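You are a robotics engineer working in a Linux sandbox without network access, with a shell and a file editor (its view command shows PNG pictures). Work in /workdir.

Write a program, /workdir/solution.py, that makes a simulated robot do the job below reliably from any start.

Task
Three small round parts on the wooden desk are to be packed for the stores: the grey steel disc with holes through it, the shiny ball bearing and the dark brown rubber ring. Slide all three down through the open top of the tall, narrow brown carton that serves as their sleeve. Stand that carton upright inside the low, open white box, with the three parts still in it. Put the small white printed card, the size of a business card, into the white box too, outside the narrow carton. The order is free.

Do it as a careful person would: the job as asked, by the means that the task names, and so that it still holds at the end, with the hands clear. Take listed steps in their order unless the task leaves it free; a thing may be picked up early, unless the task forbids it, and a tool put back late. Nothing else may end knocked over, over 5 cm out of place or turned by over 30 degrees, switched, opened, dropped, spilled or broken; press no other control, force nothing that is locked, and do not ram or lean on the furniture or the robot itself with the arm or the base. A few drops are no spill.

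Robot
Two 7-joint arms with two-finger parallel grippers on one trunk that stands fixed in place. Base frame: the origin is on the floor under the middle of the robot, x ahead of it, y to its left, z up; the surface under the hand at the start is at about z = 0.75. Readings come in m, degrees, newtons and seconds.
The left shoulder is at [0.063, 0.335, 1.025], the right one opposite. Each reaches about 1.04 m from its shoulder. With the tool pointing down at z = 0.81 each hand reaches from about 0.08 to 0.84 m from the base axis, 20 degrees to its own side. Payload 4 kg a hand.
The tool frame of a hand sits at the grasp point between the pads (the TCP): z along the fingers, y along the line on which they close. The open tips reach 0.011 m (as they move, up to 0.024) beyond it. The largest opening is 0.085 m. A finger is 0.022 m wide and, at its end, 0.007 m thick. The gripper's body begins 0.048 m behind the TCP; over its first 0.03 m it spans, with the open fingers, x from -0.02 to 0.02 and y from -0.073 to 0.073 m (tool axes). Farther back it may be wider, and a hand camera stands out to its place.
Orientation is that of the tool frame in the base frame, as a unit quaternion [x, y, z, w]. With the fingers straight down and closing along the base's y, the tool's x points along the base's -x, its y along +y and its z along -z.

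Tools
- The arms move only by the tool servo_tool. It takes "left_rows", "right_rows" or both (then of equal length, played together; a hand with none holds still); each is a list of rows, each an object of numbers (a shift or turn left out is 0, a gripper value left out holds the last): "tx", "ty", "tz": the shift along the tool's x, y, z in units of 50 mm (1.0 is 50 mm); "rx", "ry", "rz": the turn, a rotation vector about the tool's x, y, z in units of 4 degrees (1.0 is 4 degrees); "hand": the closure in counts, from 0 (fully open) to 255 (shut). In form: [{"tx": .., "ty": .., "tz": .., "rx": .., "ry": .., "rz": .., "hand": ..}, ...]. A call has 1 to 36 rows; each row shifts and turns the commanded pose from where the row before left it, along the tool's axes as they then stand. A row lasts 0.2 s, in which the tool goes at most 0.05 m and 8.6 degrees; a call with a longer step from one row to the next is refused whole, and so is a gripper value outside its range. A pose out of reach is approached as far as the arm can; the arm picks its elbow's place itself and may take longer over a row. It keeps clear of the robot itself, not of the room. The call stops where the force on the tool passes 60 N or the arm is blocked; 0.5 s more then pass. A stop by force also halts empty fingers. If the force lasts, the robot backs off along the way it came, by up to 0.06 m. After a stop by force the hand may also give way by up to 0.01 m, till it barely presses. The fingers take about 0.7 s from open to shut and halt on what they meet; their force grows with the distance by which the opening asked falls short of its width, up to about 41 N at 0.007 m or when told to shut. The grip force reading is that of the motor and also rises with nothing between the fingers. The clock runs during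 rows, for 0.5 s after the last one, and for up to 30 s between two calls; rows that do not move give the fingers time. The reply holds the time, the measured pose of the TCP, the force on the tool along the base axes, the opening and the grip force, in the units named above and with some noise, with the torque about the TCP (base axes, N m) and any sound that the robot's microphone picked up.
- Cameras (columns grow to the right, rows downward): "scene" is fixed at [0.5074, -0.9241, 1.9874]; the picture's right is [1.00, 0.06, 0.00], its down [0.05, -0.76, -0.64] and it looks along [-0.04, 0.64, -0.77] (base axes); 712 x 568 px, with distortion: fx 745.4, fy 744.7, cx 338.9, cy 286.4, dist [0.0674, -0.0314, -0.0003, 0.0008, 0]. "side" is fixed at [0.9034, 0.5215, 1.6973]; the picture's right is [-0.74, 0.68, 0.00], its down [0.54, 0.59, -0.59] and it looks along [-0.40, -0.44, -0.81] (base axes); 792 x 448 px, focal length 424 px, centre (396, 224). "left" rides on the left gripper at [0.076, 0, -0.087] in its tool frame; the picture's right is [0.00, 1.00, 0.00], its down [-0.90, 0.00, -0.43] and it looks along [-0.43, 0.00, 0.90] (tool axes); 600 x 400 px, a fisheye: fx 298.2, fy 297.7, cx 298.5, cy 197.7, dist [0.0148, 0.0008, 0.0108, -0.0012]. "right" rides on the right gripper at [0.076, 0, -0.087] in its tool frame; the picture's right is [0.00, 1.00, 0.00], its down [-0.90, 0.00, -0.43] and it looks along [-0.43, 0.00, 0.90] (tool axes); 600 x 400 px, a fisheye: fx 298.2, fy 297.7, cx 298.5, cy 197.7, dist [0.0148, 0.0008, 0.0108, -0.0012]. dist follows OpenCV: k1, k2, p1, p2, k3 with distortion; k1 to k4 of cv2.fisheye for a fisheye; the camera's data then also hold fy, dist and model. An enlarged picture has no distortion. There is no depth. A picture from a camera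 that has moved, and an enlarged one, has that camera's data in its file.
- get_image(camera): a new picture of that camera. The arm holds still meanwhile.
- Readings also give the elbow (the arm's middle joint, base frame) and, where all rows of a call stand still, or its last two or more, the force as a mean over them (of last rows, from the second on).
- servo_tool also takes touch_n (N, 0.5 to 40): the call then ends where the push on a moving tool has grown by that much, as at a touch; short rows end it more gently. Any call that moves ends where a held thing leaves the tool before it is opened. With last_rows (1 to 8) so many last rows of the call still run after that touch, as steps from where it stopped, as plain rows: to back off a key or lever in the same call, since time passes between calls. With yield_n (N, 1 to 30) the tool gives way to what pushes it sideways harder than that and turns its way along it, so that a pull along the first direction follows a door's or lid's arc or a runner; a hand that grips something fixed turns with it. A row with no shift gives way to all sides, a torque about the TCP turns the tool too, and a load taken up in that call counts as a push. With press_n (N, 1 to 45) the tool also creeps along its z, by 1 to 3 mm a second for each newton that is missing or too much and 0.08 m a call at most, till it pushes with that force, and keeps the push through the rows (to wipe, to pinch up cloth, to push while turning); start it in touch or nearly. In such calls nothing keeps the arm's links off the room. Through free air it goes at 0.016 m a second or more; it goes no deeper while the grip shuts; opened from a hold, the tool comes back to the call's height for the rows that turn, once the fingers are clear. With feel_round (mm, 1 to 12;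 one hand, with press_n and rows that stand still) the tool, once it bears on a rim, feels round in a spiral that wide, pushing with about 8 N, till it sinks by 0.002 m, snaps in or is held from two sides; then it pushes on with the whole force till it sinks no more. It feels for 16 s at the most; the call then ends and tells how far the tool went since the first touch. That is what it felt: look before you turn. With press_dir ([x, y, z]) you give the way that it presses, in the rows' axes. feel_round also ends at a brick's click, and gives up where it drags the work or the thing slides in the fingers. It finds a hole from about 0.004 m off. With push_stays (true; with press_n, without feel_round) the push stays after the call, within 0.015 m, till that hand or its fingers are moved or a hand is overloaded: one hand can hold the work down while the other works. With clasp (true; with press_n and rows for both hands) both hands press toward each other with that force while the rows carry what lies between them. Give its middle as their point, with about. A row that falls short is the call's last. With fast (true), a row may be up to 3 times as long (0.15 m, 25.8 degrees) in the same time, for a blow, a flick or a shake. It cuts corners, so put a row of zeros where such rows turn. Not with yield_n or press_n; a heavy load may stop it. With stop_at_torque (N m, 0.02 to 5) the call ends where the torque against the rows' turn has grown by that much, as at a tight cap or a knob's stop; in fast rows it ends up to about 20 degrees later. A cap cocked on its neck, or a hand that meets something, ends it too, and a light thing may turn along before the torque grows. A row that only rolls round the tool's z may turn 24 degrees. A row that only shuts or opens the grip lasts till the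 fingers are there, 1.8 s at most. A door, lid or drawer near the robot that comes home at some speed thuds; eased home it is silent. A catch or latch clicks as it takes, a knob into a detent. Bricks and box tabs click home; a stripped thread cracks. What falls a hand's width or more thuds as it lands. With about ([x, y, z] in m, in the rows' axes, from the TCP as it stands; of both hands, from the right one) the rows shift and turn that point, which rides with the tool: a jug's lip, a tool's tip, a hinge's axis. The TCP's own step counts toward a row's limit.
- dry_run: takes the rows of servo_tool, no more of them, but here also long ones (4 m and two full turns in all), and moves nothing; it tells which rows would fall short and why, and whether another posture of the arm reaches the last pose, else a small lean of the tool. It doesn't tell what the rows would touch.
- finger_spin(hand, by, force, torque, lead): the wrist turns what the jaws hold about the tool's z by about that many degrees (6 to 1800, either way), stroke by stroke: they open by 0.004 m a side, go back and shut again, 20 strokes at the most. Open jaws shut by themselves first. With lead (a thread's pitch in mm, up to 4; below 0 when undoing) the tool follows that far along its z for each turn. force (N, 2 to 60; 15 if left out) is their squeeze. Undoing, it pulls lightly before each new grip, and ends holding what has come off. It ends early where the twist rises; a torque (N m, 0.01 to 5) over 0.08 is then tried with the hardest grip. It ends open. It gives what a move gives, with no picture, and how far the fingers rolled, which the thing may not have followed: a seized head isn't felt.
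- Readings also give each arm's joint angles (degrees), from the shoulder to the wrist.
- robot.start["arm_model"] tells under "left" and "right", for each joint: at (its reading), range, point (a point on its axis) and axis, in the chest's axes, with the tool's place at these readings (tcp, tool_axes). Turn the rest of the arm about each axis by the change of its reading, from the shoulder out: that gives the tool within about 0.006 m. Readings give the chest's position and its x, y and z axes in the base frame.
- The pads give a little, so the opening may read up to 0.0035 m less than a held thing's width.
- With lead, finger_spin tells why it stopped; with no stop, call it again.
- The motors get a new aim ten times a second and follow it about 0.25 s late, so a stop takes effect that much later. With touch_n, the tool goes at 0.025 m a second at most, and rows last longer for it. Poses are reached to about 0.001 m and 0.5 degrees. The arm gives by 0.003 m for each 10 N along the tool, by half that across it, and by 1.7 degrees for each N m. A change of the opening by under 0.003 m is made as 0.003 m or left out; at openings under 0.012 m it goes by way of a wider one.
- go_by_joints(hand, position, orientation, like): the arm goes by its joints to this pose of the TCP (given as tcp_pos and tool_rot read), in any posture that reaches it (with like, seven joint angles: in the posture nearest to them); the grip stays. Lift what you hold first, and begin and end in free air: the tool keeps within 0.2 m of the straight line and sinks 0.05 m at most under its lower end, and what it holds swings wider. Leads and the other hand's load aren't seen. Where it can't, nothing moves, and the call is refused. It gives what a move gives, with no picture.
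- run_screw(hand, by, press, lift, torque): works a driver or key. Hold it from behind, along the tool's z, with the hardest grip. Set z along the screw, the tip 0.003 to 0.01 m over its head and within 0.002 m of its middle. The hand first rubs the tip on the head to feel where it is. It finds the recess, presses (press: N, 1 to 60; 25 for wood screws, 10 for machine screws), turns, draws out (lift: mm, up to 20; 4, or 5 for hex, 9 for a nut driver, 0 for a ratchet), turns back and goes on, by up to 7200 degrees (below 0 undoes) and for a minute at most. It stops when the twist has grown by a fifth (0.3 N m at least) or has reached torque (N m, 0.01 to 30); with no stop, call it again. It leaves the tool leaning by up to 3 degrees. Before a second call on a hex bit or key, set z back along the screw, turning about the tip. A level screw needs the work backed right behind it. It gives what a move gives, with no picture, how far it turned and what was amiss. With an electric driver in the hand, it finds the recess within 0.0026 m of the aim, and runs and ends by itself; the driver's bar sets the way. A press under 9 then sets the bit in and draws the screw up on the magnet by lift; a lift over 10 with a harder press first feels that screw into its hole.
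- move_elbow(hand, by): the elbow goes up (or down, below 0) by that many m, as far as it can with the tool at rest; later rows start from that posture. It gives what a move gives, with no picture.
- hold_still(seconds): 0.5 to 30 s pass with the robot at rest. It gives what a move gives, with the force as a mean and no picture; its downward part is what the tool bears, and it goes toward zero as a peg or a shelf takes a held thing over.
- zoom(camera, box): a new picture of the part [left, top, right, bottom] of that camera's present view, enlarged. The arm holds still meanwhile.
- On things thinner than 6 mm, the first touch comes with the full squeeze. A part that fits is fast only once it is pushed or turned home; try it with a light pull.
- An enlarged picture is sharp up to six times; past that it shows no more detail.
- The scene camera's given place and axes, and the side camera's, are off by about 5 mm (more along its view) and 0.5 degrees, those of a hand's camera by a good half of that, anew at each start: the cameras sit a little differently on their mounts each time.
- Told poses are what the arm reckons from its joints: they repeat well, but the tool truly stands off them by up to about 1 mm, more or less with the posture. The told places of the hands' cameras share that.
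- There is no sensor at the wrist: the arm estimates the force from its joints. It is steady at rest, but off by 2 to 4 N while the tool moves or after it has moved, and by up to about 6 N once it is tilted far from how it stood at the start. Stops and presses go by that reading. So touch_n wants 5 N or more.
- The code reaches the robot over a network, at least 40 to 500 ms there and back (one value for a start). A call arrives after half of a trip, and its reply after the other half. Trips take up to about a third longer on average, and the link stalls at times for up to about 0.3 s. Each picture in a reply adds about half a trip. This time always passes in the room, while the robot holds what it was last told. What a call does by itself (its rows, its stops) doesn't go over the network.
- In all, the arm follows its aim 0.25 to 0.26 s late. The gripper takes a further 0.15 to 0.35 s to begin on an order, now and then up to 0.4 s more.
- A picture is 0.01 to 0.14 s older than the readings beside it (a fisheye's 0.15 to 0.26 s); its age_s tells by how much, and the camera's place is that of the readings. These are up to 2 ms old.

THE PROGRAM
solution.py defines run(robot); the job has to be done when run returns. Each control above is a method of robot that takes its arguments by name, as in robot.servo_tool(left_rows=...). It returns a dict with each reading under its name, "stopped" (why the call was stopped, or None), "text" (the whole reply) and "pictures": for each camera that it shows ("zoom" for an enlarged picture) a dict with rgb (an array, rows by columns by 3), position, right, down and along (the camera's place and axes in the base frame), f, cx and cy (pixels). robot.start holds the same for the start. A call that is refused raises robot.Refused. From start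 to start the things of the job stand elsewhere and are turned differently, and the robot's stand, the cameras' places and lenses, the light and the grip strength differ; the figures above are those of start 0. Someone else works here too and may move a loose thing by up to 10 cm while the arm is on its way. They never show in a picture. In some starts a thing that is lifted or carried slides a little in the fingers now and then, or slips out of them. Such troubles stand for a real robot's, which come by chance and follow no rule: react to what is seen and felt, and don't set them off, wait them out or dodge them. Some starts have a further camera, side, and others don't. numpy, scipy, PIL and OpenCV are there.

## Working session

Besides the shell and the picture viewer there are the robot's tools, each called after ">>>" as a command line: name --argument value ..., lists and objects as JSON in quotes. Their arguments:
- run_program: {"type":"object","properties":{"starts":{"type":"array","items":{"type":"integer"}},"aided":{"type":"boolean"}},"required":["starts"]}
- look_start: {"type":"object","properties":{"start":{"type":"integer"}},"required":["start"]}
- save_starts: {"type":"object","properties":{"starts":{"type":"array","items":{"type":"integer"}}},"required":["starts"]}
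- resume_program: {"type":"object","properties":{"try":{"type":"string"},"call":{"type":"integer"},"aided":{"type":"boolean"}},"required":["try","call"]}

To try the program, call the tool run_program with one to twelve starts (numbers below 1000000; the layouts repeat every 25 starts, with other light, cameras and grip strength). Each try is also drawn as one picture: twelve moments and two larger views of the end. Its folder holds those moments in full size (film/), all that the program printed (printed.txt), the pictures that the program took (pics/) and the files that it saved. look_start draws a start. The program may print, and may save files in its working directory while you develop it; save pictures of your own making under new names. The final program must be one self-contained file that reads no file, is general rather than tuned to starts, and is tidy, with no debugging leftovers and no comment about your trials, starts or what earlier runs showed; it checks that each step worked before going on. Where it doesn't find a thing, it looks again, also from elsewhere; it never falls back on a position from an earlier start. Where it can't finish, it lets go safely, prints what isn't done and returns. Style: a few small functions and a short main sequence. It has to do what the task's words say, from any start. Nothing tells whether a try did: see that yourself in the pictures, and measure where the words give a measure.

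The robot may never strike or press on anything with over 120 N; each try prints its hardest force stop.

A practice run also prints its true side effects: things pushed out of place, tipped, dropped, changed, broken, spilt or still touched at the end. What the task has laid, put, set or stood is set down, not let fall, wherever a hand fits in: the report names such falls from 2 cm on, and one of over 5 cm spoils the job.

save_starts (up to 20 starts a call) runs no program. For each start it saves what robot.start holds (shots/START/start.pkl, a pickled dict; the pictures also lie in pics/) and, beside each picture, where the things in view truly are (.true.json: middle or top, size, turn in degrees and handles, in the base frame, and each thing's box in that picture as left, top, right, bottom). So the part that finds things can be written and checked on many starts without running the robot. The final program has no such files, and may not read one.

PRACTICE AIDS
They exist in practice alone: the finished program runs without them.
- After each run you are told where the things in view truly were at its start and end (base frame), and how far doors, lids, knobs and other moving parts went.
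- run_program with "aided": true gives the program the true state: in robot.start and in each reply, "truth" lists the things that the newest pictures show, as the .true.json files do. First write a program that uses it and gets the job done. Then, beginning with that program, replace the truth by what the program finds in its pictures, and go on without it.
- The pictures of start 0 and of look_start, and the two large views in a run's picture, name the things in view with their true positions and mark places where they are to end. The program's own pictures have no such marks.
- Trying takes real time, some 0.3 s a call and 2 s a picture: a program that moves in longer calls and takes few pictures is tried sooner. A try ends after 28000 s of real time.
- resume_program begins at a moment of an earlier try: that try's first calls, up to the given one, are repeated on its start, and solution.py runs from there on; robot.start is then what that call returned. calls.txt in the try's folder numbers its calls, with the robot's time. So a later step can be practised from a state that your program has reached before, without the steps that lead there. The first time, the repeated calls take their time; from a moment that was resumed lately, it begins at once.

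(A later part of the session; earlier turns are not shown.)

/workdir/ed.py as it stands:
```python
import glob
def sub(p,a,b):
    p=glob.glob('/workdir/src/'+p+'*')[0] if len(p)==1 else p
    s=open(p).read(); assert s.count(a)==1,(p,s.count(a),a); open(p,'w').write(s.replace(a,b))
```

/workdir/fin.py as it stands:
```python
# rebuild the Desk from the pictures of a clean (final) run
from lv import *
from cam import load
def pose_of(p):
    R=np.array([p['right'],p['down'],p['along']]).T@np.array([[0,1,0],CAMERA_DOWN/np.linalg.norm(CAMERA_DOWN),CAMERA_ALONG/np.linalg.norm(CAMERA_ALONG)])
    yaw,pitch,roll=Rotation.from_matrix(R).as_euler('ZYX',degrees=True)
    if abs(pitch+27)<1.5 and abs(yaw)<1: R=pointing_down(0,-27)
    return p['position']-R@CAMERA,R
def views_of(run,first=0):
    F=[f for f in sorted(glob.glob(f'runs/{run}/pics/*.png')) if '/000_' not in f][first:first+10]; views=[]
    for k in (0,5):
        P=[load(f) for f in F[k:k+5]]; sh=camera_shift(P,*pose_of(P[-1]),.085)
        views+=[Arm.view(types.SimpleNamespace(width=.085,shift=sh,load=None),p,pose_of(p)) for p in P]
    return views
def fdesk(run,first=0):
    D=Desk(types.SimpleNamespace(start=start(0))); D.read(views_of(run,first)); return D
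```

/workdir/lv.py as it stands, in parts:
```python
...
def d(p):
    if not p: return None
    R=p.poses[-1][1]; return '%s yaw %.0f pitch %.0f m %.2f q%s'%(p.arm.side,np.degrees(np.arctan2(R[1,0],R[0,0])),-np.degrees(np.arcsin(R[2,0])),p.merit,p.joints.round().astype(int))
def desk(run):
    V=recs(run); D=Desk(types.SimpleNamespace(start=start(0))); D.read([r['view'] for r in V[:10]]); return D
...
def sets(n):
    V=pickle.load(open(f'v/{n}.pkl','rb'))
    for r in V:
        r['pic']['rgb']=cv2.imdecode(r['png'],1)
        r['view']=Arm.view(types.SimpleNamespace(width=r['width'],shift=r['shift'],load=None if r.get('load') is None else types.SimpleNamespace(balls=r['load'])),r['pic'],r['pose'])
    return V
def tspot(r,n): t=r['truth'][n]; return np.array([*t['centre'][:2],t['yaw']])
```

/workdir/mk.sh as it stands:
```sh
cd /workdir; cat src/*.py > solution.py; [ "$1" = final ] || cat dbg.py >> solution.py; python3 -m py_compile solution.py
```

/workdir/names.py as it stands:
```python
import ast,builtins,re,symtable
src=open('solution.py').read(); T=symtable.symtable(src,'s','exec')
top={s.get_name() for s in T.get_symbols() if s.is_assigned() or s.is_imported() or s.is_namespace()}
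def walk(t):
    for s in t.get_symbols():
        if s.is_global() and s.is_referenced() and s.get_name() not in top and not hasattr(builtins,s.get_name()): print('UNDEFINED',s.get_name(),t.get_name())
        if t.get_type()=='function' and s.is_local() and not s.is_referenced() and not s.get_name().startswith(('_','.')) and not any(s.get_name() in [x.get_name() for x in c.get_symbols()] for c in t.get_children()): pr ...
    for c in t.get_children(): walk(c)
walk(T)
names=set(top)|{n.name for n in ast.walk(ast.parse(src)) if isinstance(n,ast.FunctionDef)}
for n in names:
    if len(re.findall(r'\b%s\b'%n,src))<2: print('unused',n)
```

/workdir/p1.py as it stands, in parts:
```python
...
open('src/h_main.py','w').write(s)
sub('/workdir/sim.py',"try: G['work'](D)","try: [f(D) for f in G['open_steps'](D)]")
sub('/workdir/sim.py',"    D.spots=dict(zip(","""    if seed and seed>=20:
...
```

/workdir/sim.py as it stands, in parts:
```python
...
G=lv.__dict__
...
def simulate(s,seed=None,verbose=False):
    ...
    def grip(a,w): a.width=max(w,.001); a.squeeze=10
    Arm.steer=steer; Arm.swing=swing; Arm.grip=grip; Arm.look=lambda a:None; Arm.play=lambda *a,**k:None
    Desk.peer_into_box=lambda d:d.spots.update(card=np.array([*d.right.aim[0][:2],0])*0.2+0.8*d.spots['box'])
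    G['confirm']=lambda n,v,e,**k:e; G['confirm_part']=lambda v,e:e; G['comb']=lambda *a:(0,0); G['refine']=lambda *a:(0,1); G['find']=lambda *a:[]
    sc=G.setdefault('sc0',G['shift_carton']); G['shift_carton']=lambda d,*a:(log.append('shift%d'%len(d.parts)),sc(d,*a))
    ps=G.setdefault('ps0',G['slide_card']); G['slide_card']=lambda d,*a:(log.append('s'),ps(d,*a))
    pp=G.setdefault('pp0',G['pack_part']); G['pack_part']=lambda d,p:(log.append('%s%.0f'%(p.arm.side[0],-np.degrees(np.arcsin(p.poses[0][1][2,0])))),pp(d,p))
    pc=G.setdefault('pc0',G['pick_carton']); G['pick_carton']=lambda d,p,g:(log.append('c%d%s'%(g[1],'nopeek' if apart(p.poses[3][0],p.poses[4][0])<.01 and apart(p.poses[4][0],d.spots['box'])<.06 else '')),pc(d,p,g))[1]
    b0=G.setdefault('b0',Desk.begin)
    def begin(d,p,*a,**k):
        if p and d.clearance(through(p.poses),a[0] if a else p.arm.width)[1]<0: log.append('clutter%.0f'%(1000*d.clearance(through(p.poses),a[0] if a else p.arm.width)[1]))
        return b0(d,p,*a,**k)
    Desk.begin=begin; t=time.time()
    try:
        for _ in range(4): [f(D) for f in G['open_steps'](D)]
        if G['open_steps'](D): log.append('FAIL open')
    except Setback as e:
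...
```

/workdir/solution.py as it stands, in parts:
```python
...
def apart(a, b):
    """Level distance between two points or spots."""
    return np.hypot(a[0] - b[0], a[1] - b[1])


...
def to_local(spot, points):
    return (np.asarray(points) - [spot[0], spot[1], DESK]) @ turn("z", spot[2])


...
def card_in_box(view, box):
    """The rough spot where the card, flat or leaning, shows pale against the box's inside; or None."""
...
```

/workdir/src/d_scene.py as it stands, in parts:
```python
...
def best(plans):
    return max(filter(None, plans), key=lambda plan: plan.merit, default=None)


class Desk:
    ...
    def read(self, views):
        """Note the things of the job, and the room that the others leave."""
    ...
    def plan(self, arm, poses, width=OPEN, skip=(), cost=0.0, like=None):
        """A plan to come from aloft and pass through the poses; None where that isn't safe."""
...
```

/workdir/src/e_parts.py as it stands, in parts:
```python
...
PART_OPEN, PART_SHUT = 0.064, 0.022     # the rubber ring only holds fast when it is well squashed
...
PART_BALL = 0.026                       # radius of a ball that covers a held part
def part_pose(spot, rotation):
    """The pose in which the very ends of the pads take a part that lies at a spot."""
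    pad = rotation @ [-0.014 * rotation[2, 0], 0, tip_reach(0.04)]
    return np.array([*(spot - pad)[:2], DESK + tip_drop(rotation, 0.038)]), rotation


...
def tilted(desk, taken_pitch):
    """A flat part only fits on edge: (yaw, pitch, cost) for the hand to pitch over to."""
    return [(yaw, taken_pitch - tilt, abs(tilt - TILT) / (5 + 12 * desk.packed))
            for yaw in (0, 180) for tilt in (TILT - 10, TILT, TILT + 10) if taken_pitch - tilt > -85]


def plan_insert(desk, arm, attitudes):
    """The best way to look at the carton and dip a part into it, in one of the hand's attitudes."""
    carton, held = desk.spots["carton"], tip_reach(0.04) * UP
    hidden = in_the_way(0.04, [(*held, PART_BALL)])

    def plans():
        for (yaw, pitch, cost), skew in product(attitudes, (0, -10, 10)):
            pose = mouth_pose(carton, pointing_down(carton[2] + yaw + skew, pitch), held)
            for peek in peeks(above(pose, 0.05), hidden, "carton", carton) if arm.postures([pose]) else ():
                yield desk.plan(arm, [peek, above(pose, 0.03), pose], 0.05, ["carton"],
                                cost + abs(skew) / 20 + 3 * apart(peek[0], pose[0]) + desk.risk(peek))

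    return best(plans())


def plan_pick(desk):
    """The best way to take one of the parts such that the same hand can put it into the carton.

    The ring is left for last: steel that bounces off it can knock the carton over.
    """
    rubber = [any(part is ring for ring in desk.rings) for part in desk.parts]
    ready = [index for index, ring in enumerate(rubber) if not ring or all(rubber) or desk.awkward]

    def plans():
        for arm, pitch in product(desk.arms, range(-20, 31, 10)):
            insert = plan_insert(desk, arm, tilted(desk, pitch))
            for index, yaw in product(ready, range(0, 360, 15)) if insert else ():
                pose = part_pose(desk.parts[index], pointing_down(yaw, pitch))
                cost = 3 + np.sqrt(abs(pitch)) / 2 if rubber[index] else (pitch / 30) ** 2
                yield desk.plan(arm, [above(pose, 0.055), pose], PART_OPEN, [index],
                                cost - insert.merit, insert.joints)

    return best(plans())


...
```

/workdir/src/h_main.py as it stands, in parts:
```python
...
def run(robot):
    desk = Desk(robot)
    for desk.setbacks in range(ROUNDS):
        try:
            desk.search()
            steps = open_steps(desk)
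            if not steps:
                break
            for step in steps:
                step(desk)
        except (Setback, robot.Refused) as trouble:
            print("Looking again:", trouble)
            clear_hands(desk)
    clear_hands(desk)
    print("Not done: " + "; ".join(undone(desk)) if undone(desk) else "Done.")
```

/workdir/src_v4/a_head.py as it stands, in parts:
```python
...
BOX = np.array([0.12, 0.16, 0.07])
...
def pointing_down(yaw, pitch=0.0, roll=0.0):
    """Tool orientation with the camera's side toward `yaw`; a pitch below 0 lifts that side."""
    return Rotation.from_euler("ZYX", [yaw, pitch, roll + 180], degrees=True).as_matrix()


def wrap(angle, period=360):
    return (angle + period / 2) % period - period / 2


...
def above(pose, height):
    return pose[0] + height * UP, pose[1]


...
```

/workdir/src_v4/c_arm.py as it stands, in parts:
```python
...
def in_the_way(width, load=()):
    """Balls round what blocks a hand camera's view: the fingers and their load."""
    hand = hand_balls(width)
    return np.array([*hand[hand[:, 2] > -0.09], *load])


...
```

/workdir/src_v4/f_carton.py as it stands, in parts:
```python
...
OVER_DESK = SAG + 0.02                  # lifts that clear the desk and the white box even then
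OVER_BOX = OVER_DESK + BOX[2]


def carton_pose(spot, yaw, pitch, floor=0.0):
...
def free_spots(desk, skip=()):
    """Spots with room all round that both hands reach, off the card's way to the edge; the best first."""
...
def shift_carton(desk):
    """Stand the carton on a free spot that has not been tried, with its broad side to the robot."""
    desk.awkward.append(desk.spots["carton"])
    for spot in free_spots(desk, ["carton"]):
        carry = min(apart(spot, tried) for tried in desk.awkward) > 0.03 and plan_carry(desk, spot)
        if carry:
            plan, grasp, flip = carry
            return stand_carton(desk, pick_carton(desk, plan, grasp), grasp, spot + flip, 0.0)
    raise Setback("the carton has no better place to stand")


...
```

```bash
cd /workdir; python3 - <<'E'
from ed import *
sub('e','''    hidden = in_the_way(0.04, [(*held, PART_BALL)])
''','''    hidden = in_the_way(0.04, [(*held, PART_BALL)])
    skews = range(-30, 31, 10) if desk.packed >= 2 else (-10, 0, 10)    # a weighted carton stands firmer
''')
sub('e','product(attitudes, (0, -10, 10))','product(attitudes, skews)')
E
python3 - <<'E'
s=open('/workdir/sim.py').read()
s=s.replace("    b0=G.setdefault","    ip=G.setdefault('ip0',G['insert_part'])\n    def ins(d,a,att):\n        R=G['plan_insert'](d,a,att).poses[0][1]; log.append('(%.0f/%.0f)'%(-np.degrees(np.arcsin(R[2,0])),wrap(np.degrees(np.arctan2(R[1,0],R[0,0]))-d.spots['carton'][2],180))); ip(d,a,att)\n    G['insert_part']=ins\n    b0=G.setdefault")
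open('/workdir/sim.py','w').write(s)
E
python3 sim.py n
```

```text
0 None 5s r10 (-60/0) r30 (-40/0) swing-part r-0 (-60/0) s s s c-45nopeek
1 None 6s l10 (-60/0) r10 (-60/10) shift1 c-30 l20 (-50/0) swing-part s s s c-30
2 None 7s l10 (-60/0) r20 (-50/0) r-0 (-70/0) s s s c0
3 None 6s l10 (-60/0) swing-part shift2 c30 l20 (-50/0) swing-part l10 (-50/0) swing-part s s s c-15
4 None 6s l10 (-60/-0) l10 (-60/-0) r-0 (-60/-0) s s s c-15
5 None 5s r10 (-60/0) r30 (-40/0) swing-part r-0 (-60/0) s s s c-15
6 None 6s l10 (-60/10) l30 (-40/0) swing-part l-0 (-70/10) s s s c15
7 None 5s l10 (-60/0) l-10 (-80/0) r-0 (-70/0) s s s swing-card c-15
8 None 7s l10 (-60/0) l30 (-40/0) l-0 (-70/0) s s s c0
9 None 6s l10 (-60/0) swing-part shift2 c-30 r10 (-60/0) swing-part l-0 (-60/0) s s s c-15
10 None 5s r30 (-40/0) r30 clutter-5 (-40/0) l20 (-40/0) swing-part s s s c-15
11 None 7s l10 (-60/0) l-0 (-70/0) l-0 (-60/0) s s s c0
12 None 4s r20 (-50/-0) r20 (-50/-0) r10 (-50/-0) s s s c-30
13 None 5s r20 (-50/0) r20 (-50/0) l-0 (-60/-20) swing-part s s s c-15
14 None 5s l10 (-60/0) r10 (-60/0) l-0 (-70/0) swing-part s s s c-30
15 None 6s l10 (-60/0) l10 (-60/0) r-0 (-70/0) swing-part s s s c-15
16 None 6s l-0 (-70/0) r10 (-60/0) r-0 (-70/0) s s s c-15
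17 None 6s r10 (-60/0) swing-part l10 (-60/0) l20 (-50/0) swing-part s s s c-30
18 None 4s l-0 (-70/0) l-0 (-70/0) r10 (-60/20) s s s swing-card c-15
19 None 4s r10 (-60/0) swing-part r-10 (-80/0) r20 (-50/0) swing-part s s s swing-card c-30nopeek
20 None 5s l20 (-50/0) l30 (-40/0) swing-part l-0 (-60/10) s s s c0
21 None 7s shift3 c-45 UNREACH l10 (-60/0) l20 (-50/0) r-0 (-70/0) s s s c-30nopeek
22 None 6s r-10 (-80/0) swing-part shift2 c-15 l20 (-50/0) l10 (-50/0) s s s swing-card c0
23 None 6s l10 (-60/0) l10 (-60/0) r30 (-40/0) swing-part s s s c-30
24 None 5s l20 (-50/-0) swing-part r10 (-60/10) l-0 (-70/-0) swing-part s s s c-15
```

```bash
cd /workdir; python3 - <<'E'
from ed import *
sub('e','''    skews = range(-30, 31, 10) if desk.packed >= 2 else (-10, 0, 10)    # a weighted carton stands firmer
''','')
sub('e','product(attitudes, skews)','product(attitudes, (0, -10, 10))')
E
cat > t60.py <<'E'
import sim
from sim import *
G=sim.G; p0=G['plan_pick']
def pp(D):
    r=p0(D)
    if len(D.parts)==1 and r:
        print('   ring',D.parts[0][:2],'carton',D.spots['carton'],'chosen %.1f'%r.merit)
        for pitch in (0,10):
            o=[]
            for arm in D.arms:
                i=G['plan_insert'](D,arm,tilted(D,pitch))
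                p=best(D.plan(arm,[above(q,.055),q],PART_OPEN,[0]) for q in [part_pose(D.parts[0],pointing_down(y,pitch)) for y in range(0,360,15)])
                o.append('%s ins %s pick %s'%(arm.side,i and round(i.merit,1),p and round(p.merit,1)))
            print('     ',pitch,*o)
    return r
G['plan_pick']=pp
for s in (1,3,10,12,13,17,18,19,22,23): simulate(s)
E
python3 t60.py
```

```text
   ring [0.765 0.044] carton [  0.64   0.16 180.  ] chosen 2.3
      0 left ins 2.5 pick None right ins 3.1 pick None
      10 left ins 3.3 pick 4.0 right ins 3.5 pick None
1 None 5s l10 (-60/0) r10 (-60/10) shift1 c-30 l20 (-50/0) swing-part s s s c-30
   ring [0.775 0.203] carton [  0.68   0.02 180.  ] chosen 3.0
      0 left ins 2.6 pick None right ins 2.7 pick None
      10 left ins 3.6 pick 4.1 right ins 3.6 pick None
3 None 5s l10 (-60/0) swing-part shift2 c30 l20 (-50/0) swing-part l10 (-50/0) swing-part s s s c-15
   ring [0.764 0.001] carton [   0.538   -0.038 -147.   ] chosen 2.2
      0 left ins 1.9 pick None right ins None pick None
      10 left ins 2.5 pick None right ins 2.6 pick None
10 None 4s r30 (-40/0) r30 clutter-5 (-40/0) l20 (-40/0) swing-part s s s c-15
   ring [ 0.677 -0.04 ] carton [  0.542   0.225 177.   ] chosen 3.2
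      0 left ins None pick None right ins None pick 3.9
      10 left ins 2.3 pick 4.1 right ins 3.7 pick 4.2
12 None 4s r20 (-50/-0) r20 (-50/-0) r10 (-50/-0) s s s c-30
   ring [0.595 0.226] carton [  0.532   0.055 -25.   ] chosen 2.3
      0 left ins None pick 4.0 right ins 1.4 pick None
      10 left ins 2.7 pick 4.3 right ins 3.6 pick None
13 None 4s r20 (-50/0) r20 (-50/0) l10 (-50/0) swing-part s s s c-15
   ring [0.737 0.14 ] carton [  0.779   0.057 -10.   ] chosen 2.3
      0 left ins 3.4 pick None right ins 3.7 pick None
      10 left ins 3.6 pick 2.8 right ins 3.8 pick None
17 None 5s r10 (-60/0) swing-part l10 (-60/0) l20 (-50/0) swing-part s s s c-30
   ring [ 0.759 -0.168] carton [  0.712   0.075 126.   ] chosen 2.0
      0 left ins 3.6 pick None right ins None pick None
      10 left ins 3.7 pick None right ins None pick 4.1
18 None 4s l-0 (-70/0) l-0 (-70/0) l30 (-40/0) swing-part s s s swing-card c-15
   ring [ 0.806 -0.113] carton [   0.796    0.038 -120.   ] chosen 2.8
      0 left ins None pick None right ins 3.7 pick None
      10 left ins None pick None right ins 3.8 pick None
19 None 3s r10 (-60/0) swing-part r-10 (-80/0) r20 (-50/0) swing-part s s s swing-card c-30nopeek
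   ring [0.72  0.181] carton [ 0.64 -0.1   0.  ] chosen 2.9
      0 left ins None pick 3.9 right ins None pick None
      10 left ins 3.5 pick 4.2 right ins 3.2 pick None
22 None 5s r-10 (-80/0) swing-part shift2 c-15 l20 (-50/0) l10 (-50/0) s s s swing-card c0
   ring [0.766 0.082] carton [   0.651    0.156 -167.   ] chosen 2.3
      0 left ins 3.5 pick None right ins 3.4 pick None
      10 left ins 3.8 pick 3.2 right ins 3.7 pick None
23 None 5s l10 (-60/0) l10 (-60/0) r30 (-40/0) swing-part s s s c-30
```

```bash
cd /workdir; python3 - <<'E'
from ed import *
sub('e','''    The ring is left for last: steel that bounces off it can knock the carton over.
''','''    The ring is left for last, as steel that bounces off it can knock the carton over,
    and is best taken with an upright hand, whose pads cover all of its low side.
''')
sub('f','''OVER_BOX = OVER_DESK + BOX[2]
''','''OVER_BOX = OVER_DESK + BOX[2]
SHIFTS = 7                              # how often the carton may be moved out of the way
''')
sub('f','''    for spot in free_spots(desk, ["carton"]):
''','''    for spot in free_spots(desk, ["carton"]) if len(desk.awkward) <= SHIFTS else ():
''')
sub('h','''            if not steps:
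''','''            if not steps or len(desk.awkward) > SHIFTS:
''')
E
grep -l "sets('P')" t*.py; ls -la v/*.pkl; cat $(grep -l "sets('P')" t*.py | tail -1)
```

```text
t48.py
-rw-r--r-- 1 agent agent  97341506 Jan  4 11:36 v/B.pkl
-rw-r--r-- 1 agent agent  40827240 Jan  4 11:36 v/L.pkl
-rw-r--r-- 1 agent agent  87026315 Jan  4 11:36 v/P.pkl
-rw-r--r-- 1 agent agent   3200575 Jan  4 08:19 v/d2021.pkl
-rw-r--r-- 1 agent agent     34411 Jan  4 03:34 v/shifts.pkl
-rw-r--r-- 1 agent agent 177469900 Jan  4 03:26 v/surveys.pkl
from fin import *
def patch(view,box,a=.22,b=.0,q=40):
    grid=np.linspace(-.5,.5,40)
    mouth = to_room(box, np.array(list(product(grid, grid, [1]))) * (BOX - 2*HOLLOW))
    light,brown = (view.at(mouth)@np.c_[LIGHT,RED+YELLOW]).T
    lit=light>np.nanpercentile(light,q)
    pale=lit&(brown<(1-b)*np.median(brown[lit])-a)
    if not pale.any(): return 0,np.zeros(3)
    ray=mouth[pale].mean(0)-view.eye
    return pale.mean(), view.eye+ray*(DESK+0.025-view.eye[2])/ray[2]
P=[r for r in sets('P')+sets('B') if r['run']>='020']
for a,b,q in ((.2,0,40),(.17,0,45),(0,.45,40),(.1,.2,40),(0,.5,20)):
    pos=[];neg=[]
    for r in P:
        e=tspot(r,'small white box'); c=r['truth']['supplier card']['centre']; inside=apart(c,e)<.07 and c[2]<.79
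        if inside and 'peer_into_box' not in r['stack']: continue
        s,p=patch(r['view'],e,a,b,q); (pos if inside else neg).append((round(s,3),r['run'],r['call'],'peer_into_box' in r['stack']))
    print(a,b,len(pos),len(neg)); print(' pos',[float(p[0]) for p in sorted(pos)[:40:4]]); print(' neg',[(float(n[0]),*n[1:]) for n in sorted(neg)[-3:]])
    print(' ',[ (round(float(s),3),p.round(3)) for n in (283,289,707,713) for s,p in [patch(View(load(f'runs/036_start3012/pics/{n}_right.png')),np.array([0.519,-0.26,-155]),a,b,q)]])
```

```bash
cd /workdir; cat > t61.py <<'E'
from fin import *
P=[r for r in sets('P') if r['run']>='020' and 'peer_into_box' in r['stack']]
n=[0,0,0,0]; errs=[]
for r in P:
    e=tspot(r,'small white box'); c=r['truth']['supplier card']['centre']; inside=apart(c,e)<.07 and c[2]<.79
    s=card_in_box(r['view'],e); n[2*int(inside)+(s is not None)]+=1
    if inside and s is not None: errs.append((apart(s,c),np.sign(to_local(e,s)[1])==np.sign(to_local(e,c)[1])))
    if inside and s is None: print('miss',r['run'],r['call'])
print(n,np.percentile([e[0] for e in errs],[50,90,100]),np.mean([e[1] for e in errs]))
E
python3 t61.py; python3 sim.py 1 | grep -c FAIL; bash mk.sh final; python3 names.py | grep -v local; awk 'length>115' solution.py; tail -22 solution.py; cp solution.py final_v5.py; cp -r src src_v5
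```

```text
[2, 0, 0, 169] [0.006 0.012 0.024] 1.0
0
unused run
    for arm in desk.arms:
        with suppress(Setback, arm.robot.Refused):
            if arm.load:
                set_down(desk, arm)
            arm.rise()


def run(robot):
    desk = Desk(robot)
    for desk.setbacks in range(ROUNDS):
        try:
            desk.search()
            steps = open_steps(desk)
            if not steps or len(desk.awkward) > SHIFTS:
                break
            for step in steps:
                step(desk)
        except (Setback, robot.Refused) as trouble:
            print("Looking again:", trouble)
            clear_hands(desk)
    clear_hands(desk)
    print("Not done: " + "; ".join(undone(desk)) if undone(desk) else "Done.")
```

>>> run_program --starts '[5012,5013,5014,5015,5016,5017,5018,5019,5020,5021,5022,5023]'

```text
start 5012: the program ran to its end; ended at 512 s after 262 calls; force stops 0; side effects: none; picture: runs/042_start5012/film.png
truly, at the start (base frame, m): threading die middle [0.417, 0.162, 0.757], turned 127.0 degrees; narrow carton middle [0.542, 0.225, 0.835], turned 177.0 degrees; ball bearing middle [0.555, -0.098, 0.756], turned 73.0 degrees; oil seal middle [0.677, -0.04, 0.754], turned -85.0 degrees; small white box top [0.521, -0.26, 0.754], turned -155.0 degrees; supplier card middle [0.707, 0.289, 0.75], turned 8.0 degrees; small white box middle [0.521, -0.26, 0.785], turned -155.0 degrees
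truly, at the end (base frame, m): threading die middle [0.511, -0.212, 0.776], turned -154.0 degrees; narrow carton middle [0.505, -0.226, 0.839], turned 116.0 degrees; ball bearing middle [0.514, -0.233, 0.778], turned -146.0 degrees; oil seal middle [0.496, -0.23, 0.8], turned 41.0 degrees; small white box top [0.521, -0.26, 0.754], turned -155.0 degrees; supplier card middle [0.527, -0.293, 0.754], turned -65.0 degrees; small white box middle [0.521, -0.26, 0.785], turned -155.0 degrees
truly, parts that move: far pedestal top drawer slides from 0 (shut) to 400 (open) mm: 20 at the start, 20 to 20 on the way, 20 at the end; desk chair seat turns from -170 (shut) to 170 (open) degrees: -0 at the start, -0 to -0 on the way, -0 at the end
Done.

start 5013: the program ran to its end; ended at 656 s after 328 calls; force stops 0; side effects: none; picture: runs/042_start5013/film.png
truly, at the start (base frame, m): threading die middle [0.448, -0.02, 0.757], turned 123.0 degrees; narrow carton middle [0.532, 0.055, 0.835], turned -25.0 degrees; ball bearing middle [0.703, -0.113, 0.756], turned 32.0 degrees; oil seal middle [0.595, 0.226, 0.754], turned 2.0 degrees; small white box top [0.515, -0.283, 0.754], turned 171.0 degrees; supplier card middle [0.698, 0.297, 0.75], turned 12.0 degrees; small white box middle [0.515, -0.283, 0.785], turned 171.0 degrees
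truly, at the end (base frame, m): threading die middle [0.494, -0.313, 0.802], turned -109.0 degrees; narrow carton middle [0.51, -0.314, 0.839], turned -99.0 degrees; ball bearing middle [0.522, -0.301, 0.777], turned 172.0 degrees; oil seal middle [0.522, -0.317, 0.816], turned 107.0 degrees; small white box top [0.515, -0.283, 0.754], turned 171.0 degrees; supplier card middle [0.515, -0.246, 0.754], turned 82.0 degrees; small white box middle [0.515, -0.283, 0.785], turned 171.0 degrees
truly, parts that move: desk chair seat turns from -170 (shut) to 170 (open) degrees: -0 at the start, -0 to -0 on the way, -0 at the end; far pedestal top drawer slides from 0 (shut) to 400 (open) mm: 20 at the start, 20 to 20 on the way, 20 at the end
Looking again: the part is not in the left hand
Done.

start 5014: the program ran to its end; ended at 561 s after 294 calls; force stops 0; side effects: none; picture: runs/042_start5014/film.png
truly, at the start (base frame, m): threading die middle [0.588, 0.088, 0.757], turned 46.0 degrees; narrow carton middle [0.693, -0.011, 0.835], turned -93.0 degrees; ball bearing middle [0.728, -0.2, 0.756], turned -44.0 degrees; oil seal middle [0.596, -0.129, 0.754], turned 116.0 degrees; small white box top [0.669, -0.399, 0.754], turned -69.0 degrees; supplier card middle [0.794, 0.232, 0.75], turned 11.0 degrees; small white box middle [0.669, -0.399, 0.785], turned -69.0 degrees
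truly, at the end (base frame, m): threading die middle [0.652, -0.423, 0.776], turned 118.0 degrees; narrow carton middle [0.643, -0.413, 0.839], turned -158.0 degrees; ball bearing middle [0.629, -0.407, 0.805], turned -82.0 degrees; oil seal middle [0.64, -0.404, 0.81], turned 113.0 degrees; small white box top [0.669, -0.399, 0.754], turned -69.0 degrees; supplier card middle [0.701, -0.376, 0.754], turned 22.0 degrees; small white box middle [0.669, -0.399, 0.785], turned -69.0 degrees
truly, parts that move: far pedestal top drawer slides from 0 (shut) to 400 (open) mm: 20 at the start, 20 to 20 on the way, 20 at the end; desk chair seat turns from -170 (shut) to 170 (open) degrees: -0 at the start, -0 to -0 on the way, -0 at the end
Done.

start 5015: the program ran to its end; ended at 518 s after 265 calls; force stops 0; side effects: none; picture: runs/042_start5015/film.png
truly, at the start (base frame, m): threading die middle [0.511, 0.153, 0.757], turned 48.0 degrees; narrow carton middle [0.643, 0.068, 0.835], turned -125.0 degrees; ball bearing middle [0.53, 0.017, 0.756], turned 43.0 degrees; oil seal middle [0.674, -0.053, 0.754], turned 43.0 degrees; small white box top [0.535, -0.276, 0.754], turned -2.0 degrees; supplier card middle [0.774, 0.223, 0.75], turned 7.0 degrees; small white box middle [0.535, -0.276, 0.785], turned -2.0 degrees
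truly, at the end (base frame, m): threading die middle [0.522, -0.315, 0.776], turned -14.0 degrees; narrow carton middle [0.534, -0.31, 0.839], turned -92.0 degrees; ball bearing middle [0.532, -0.302, 0.777], turned -25.0 degrees; oil seal middle [0.546, -0.31, 0.796], turned 153.0 degrees; small white box top [0.535, -0.276, 0.754], turned -2.0 degrees; supplier card middle [0.533, -0.233, 0.754], turned 87.0 degrees; small white box middle [0.535, -0.276, 0.785], turned -2.0 degrees
truly, parts that move: far pedestal top drawer slides from 0 (shut) to 400 (open) mm: 20 at the start, 20 to 20 on the way, 20 at the end; desk chair seat turns from -170 (shut) to 170 (open) degrees: -0 at the start, -0 to -0 on the way, -0 at the end
Done.

start 5016: the program ran to its end; ended at 586 s after 271 calls; force stops 0; side effects: none; picture: runs/042_start5016/film.png
truly, at the start (base frame, m): threading die middle [0.471, 0.126, 0.757], turned 40.0 degrees; narrow carton middle [0.633, 0.056, 0.835], turned 76.0 degrees; ball bearing middle [0.56, -0.04, 0.756], turned 164.0 degrees; oil seal middle [0.586, -0.262, 0.754], turned 43.0 degrees; small white box top [0.432, -0.129, 0.754], turned -176.0 degrees; supplier card middle [0.743, 0.235, 0.75], turned 6.0 degrees; small white box middle [0.432, -0.129, 0.785], turned -176.0 degrees
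truly, at the end (base frame, m): threading die middle [0.422, -0.149, 0.777], turned 4.0 degrees; narrow carton middle [0.432, -0.162, 0.839], turned 93.0 degrees; ball bearing middle [0.437, -0.177, 0.778], turned 3.0 degrees; oil seal middle [0.433, -0.165, 0.78], turned 8.0 degrees; small white box top [0.432, -0.129, 0.754], turned -176.0 degrees; supplier card middle [0.421, -0.092, 0.754], turned 94.0 degrees; small white box middle [0.432, -0.129, 0.785], turned -176.0 degrees
truly, parts that move: far pedestal top drawer slides from 0 (shut) to 400 (open) mm: 20 at the start, 20 to 20 on the way, 20 at the end; desk chair seat turns from -170 (shut) to 170 (open) degrees: -0 at the start, -0 to -0 on the way, -0 at the end
Done.

start 5017: the program ran to its end; ended at 746 s after 378 calls; force stops 0; side effects: none; picture: runs/042_start5017/film.png
truly, at the start (base frame, m): threading die middle [0.628, 0.099, 0.757], turned 71.0 degrees; narrow carton middle [0.779, 0.057, 0.835], turned -10.0 degrees; ball bearing middle [0.462, 0.127, 0.756], turned -171.0 degrees; oil seal middle [0.737, 0.14, 0.754], turned 174.0 degrees; small white box top [0.58, -0.133, 0.754], turned -142.0 degrees; supplier card middle [0.75, 0.269, 0.75], turned 15.0 degrees; small white box middle [0.58, -0.133, 0.785], turned -142.0 degrees
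truly, at the end (base frame, m): threading die middle [0.548, -0.096, 0.776], turned 37.0 degrees; narrow carton middle [0.558, -0.106, 0.839], turned -53.0 degrees; ball bearing middle [0.559, -0.114, 0.809], turned 47.0 degrees; oil seal middle [0.553, -0.106, 0.815], turned -14.0 degrees; small white box top [0.58, -0.133, 0.754], turned -142.0 degrees; supplier card middle [0.593, -0.167, 0.754], turned -53.0 degrees; small white box middle [0.58, -0.133, 0.785], turned -142.0 degrees
truly, parts that move: far pedestal top drawer slides from 0 (shut) to 400 (open) mm: 20 at the start, 20 to 20 on the way, 20 at the end; desk chair seat turns from -170 (shut) to 170 (open) degrees: -0 at the start, -0 to -0 on the way, -0 at the end
Looking again: the card is not in the left hand
Done.

start 5018: the program ran to its end; ended at 540 s after 266 calls; force stops 0; side effects: none; picture: runs/042_start5018/film.png
truly, at the start (base frame, m): threading die middle [0.494, 0.053, 0.757], turned 74.0 degrees; narrow carton middle [0.712, 0.075, 0.835], turned 126.0 degrees; ball bearing middle [0.531, -0.013, 0.756], turned 113.0 degrees; oil seal middle [0.759, -0.168, 0.754], turned -27.0 degrees; small white box top [0.503, -0.177, 0.754], turned 4.0 degrees; supplier card middle [0.765, 0.186, 0.75], turned 6.0 degrees; small white box middle [0.503, -0.177, 0.785], turned 4.0 degrees
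truly, at the end (base frame, m): threading die middle [0.511, -0.2, 0.777], turned -2.0 degrees; narrow carton middle [0.504, -0.208, 0.839], turned 93.0 degrees; ball bearing middle [0.486, -0.209, 0.778], turned -67.0 degrees; oil seal middle [0.513, -0.208, 0.793], turned 131.0 degrees; small white box top [0.503, -0.177, 0.754], turned 4.0 degrees; supplier card middle [0.491, -0.14, 0.754], turned 94.0 degrees; small white box middle [0.503, -0.177, 0.785], turned 4.0 degrees
truly, parts that move: far pedestal top drawer slides from 0 (shut) to 400 (open) mm: 20 at the start, 20 to 20 on the way, 20 at the end; desk chair seat turns from -170 (shut) to 170 (open) degrees: -0 at the start, -0 to -0 on the way, -0 at the end
Done.

start 5019: the program ran to its end; ended at 831 s after 409 calls; force stops 0; side effects: none; picture: runs/042_start5019/film.png
truly, at the start (base frame, m): threading die middle [0.679, 0.004, 0.757], turned 72.0 degrees; narrow carton middle [0.796, 0.037, 0.835], turned -120.0 degrees; ball bearing middle [0.566, -0.061, 0.756], turned -131.0 degrees; oil seal middle [0.806, -0.114, 0.754], turned -12.0 degrees; small white box top [0.601, -0.24, 0.754], turned -26.0 degrees; supplier card middle [0.776, 0.263, 0.75], turned 10.0 degrees; small white box middle [0.601, -0.24, 0.785], turned -26.0 degrees
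truly, at the end (base frame, m): threading die middle [0.594, -0.272, 0.765], turned 1.0 degrees; narrow carton middle [0.584, -0.267, 0.839], turned -117.0 degrees; ball bearing middle [0.569, -0.259, 0.778], turned -139.0 degrees; oil seal middle [0.591, -0.268, 0.794], turned -151.0 degrees; small white box top [0.601, -0.24, 0.754], turned -26.0 degrees; supplier card middle [0.608, -0.204, 0.754], turned -117.0 degrees; small white box middle [0.601, -0.24, 0.785], turned -26.0 degrees
truly, parts that move: desk chair seat turns from -170 (shut) to 170 (open) degrees: -0 at the start, -0 to -0 on the way, -0 at the end; far pedestal top drawer slides from 0 (shut) to 400 (open) mm: 20 at the start, 20 to 20 on the way, 20 at the end; far pedestal middle drawer slides from 0 (shut) to 400 (open) mm: 0 at the start, 0 to 0 on the way, 0 at the end
Looking again: the card is not in the right hand
Done.

start 5020: the program ran to its end; ended at 594 s after 282 calls; force stops 0; side effects: none; picture: runs/042_start5020/film.png
truly, at the start (base frame, m): threading die middle [0.463, 0.003, 0.757], turned 128.0 degrees; narrow carton middle [0.567, -0.072, 0.835], turned -163.0 degrees; ball bearing middle [0.702, -0.174, 0.756], turned 12.0 degrees; oil seal middle [0.58, 0.048, 0.754], turned -158.0 degrees; small white box top [0.573, -0.362, 0.754], turned -44.0 degrees; supplier card middle [0.672, 0.143, 0.75], turned 14.0 degrees; small white box middle [0.573, -0.362, 0.785], turned -44.0 degrees
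truly, at the end (base frame, m): threading die middle [0.534, -0.371, 0.776], turned 32.0 degrees; narrow carton middle [0.549, -0.384, 0.839], turned -135.0 degrees; ball bearing middle [0.552, -0.396, 0.778], turned -43.0 degrees; oil seal middle [0.537, -0.374, 0.816], turned -100.0 degrees; small white box top [0.573, -0.362, 0.754], turned -44.0 degrees; supplier card middle [0.593, -0.332, 0.754], turned 45.0 degrees; small white box middle [0.573, -0.362, 0.785], turned -44.0 degrees
truly, parts that move: desk chair seat turns from -170 (shut) to 170 (open) degrees: -0 at the start, -0 to -0 on the way, -0 at the end; far pedestal top drawer slides from 0 (shut) to 400 (open) mm: 20 at the start, 20 to 20 on the way, 20 at the end
Done.

start 5021: the program ran to its end; ended at 618 s after 311 calls; force stops 0; side effects: none; picture: runs/042_start5021/film.png
truly, at the start (base frame, m): threading die middle [0.591, 0.064, 0.757], turned -113.0 degrees; narrow carton middle [0.473, 0.16, 0.835], turned -179.0 degrees; ball bearing middle [0.696, 0.093, 0.756], turned -131.0 degrees; oil seal middle [0.715, -0.241, 0.754], turned -83.0 degrees; small white box top [0.554, -0.198, 0.754], turned -89.0 degrees; supplier card middle [0.724, 0.236, 0.75], turned 12.0 degrees; small white box middle [0.554, -0.198, 0.785], turned -89.0 degrees
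truly, at the end (base frame, m): threading die middle [0.516, -0.209, 0.776], turned 102.0 degrees; narrow carton middle [0.52, -0.197, 0.839], turned -177.0 degrees; ball bearing middle [0.529, -0.191, 0.777], turned 110.0 degrees; oil seal middle [0.524, -0.188, 0.809], turned 34.0 degrees; small white box top [0.554, -0.198, 0.754], turned -89.0 degrees; supplier card middle [0.588, -0.205, 0.754], turned 0.0 degrees; small white box middle [0.554, -0.198, 0.785], turned -89.0 degrees
truly, parts that move: far pedestal top drawer slides from 0 (shut) to 400 (open) mm: 20 at the start, 20 to 20 on the way, 20 at the end; desk chair seat turns from -170 (shut) to 170 (open) degrees: -0 at the start, -0 to -0 on the way, -0 at the end
Done.

start 5022: the program ran to its end; ended at 628 s after 298 calls; force stops 0; side effects: none; picture: runs/042_start5022/film.png
truly, at the start (base frame, m): threading die middle [0.751, -0.031, 0.757], turned 173.0 degrees; narrow carton middle [0.624, 0.088, 0.835], turned -99.0 degrees; ball bearing middle [0.712, 0.05, 0.756], turned -171.0 degrees; oil seal middle [0.72, 0.181, 0.754], turned -176.0 degrees; small white box top [0.632, -0.333, 0.754], turned -79.0 degrees; supplier card middle [0.785, 0.26, 0.75], turned 11.0 degrees; small white box middle [0.632, -0.333, 0.785], turned -79.0 degrees
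truly, at the end (base frame, m): threading die middle [0.59, -0.329, 0.777], turned 97.0 degrees; narrow carton middle [0.601, -0.338, 0.839], turned -168.0 degrees; ball bearing middle [0.616, -0.334, 0.778], turned 102.0 degrees; oil seal middle [0.605, -0.353, 0.795], turned 55.0 degrees; small white box top [0.632, -0.333, 0.754], turned -79.0 degrees; supplier card middle [0.667, -0.318, 0.754], turned 12.0 degrees; small white box middle [0.632, -0.333, 0.785], turned -79.0 degrees
truly, parts that move: desk chair seat turns from -170 (shut) to 170 (open) degrees: -0 at the start, -0 to -0 on the way, -0 at the end; far pedestal top drawer slides from 0 (shut) to 400 (open) mm: 20 at the start, 20 to 20 on the way, 20 at the end
Done.

start 5023: the program ran to its end; ended at 927 s after 447 calls; force stops 0; side effects: none; picture: runs/042_start5023/film.png
truly, at the start (base frame, m): threading die middle [0.488, 0.02, 0.757], turned -88.0 degrees; narrow carton middle [0.651, 0.156, 0.835], turned -167.0 degrees; ball bearing middle [0.488, 0.137, 0.756], turned 63.0 degrees; oil seal middle [0.766, 0.082, 0.754], turned 83.0 degrees; small white box top [0.512, -0.088, 0.754], turned 84.0 degrees; supplier card middle [0.74, 0.274, 0.75], turned 11.0 degrees; small white box middle [0.512, -0.088, 0.785], turned 84.0 degrees
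truly, at the end (base frame, m): threading die middle [0.464, -0.086, 0.776], turned -97.0 degrees; narrow carton middle [0.478, -0.089, 0.839], turned 173.0 degrees; ball bearing middle [0.486, -0.09, 0.778], turned -77.0 degrees; oil seal middle [0.47, -0.086, 0.805], turned 75.0 degrees; small white box top [0.512, -0.088, 0.754], turned 84.0 degrees; supplier card middle [0.545, -0.099, 0.754], turned 173.0 degrees; small white box middle [0.512, -0.088, 0.785], turned 84.0 degrees
truly, parts that move: far pedestal top drawer slides from 0 (shut) to 400 (open) mm: 20 at the start, 20 to 20 on the way, 20 at the end; desk chair seat turns from -170 (shut) to 170 (open) degrees: -0 at the start, -0 to -0 on the way, -0 at the end
Looking again: the card is not in the right hand
Done.
```

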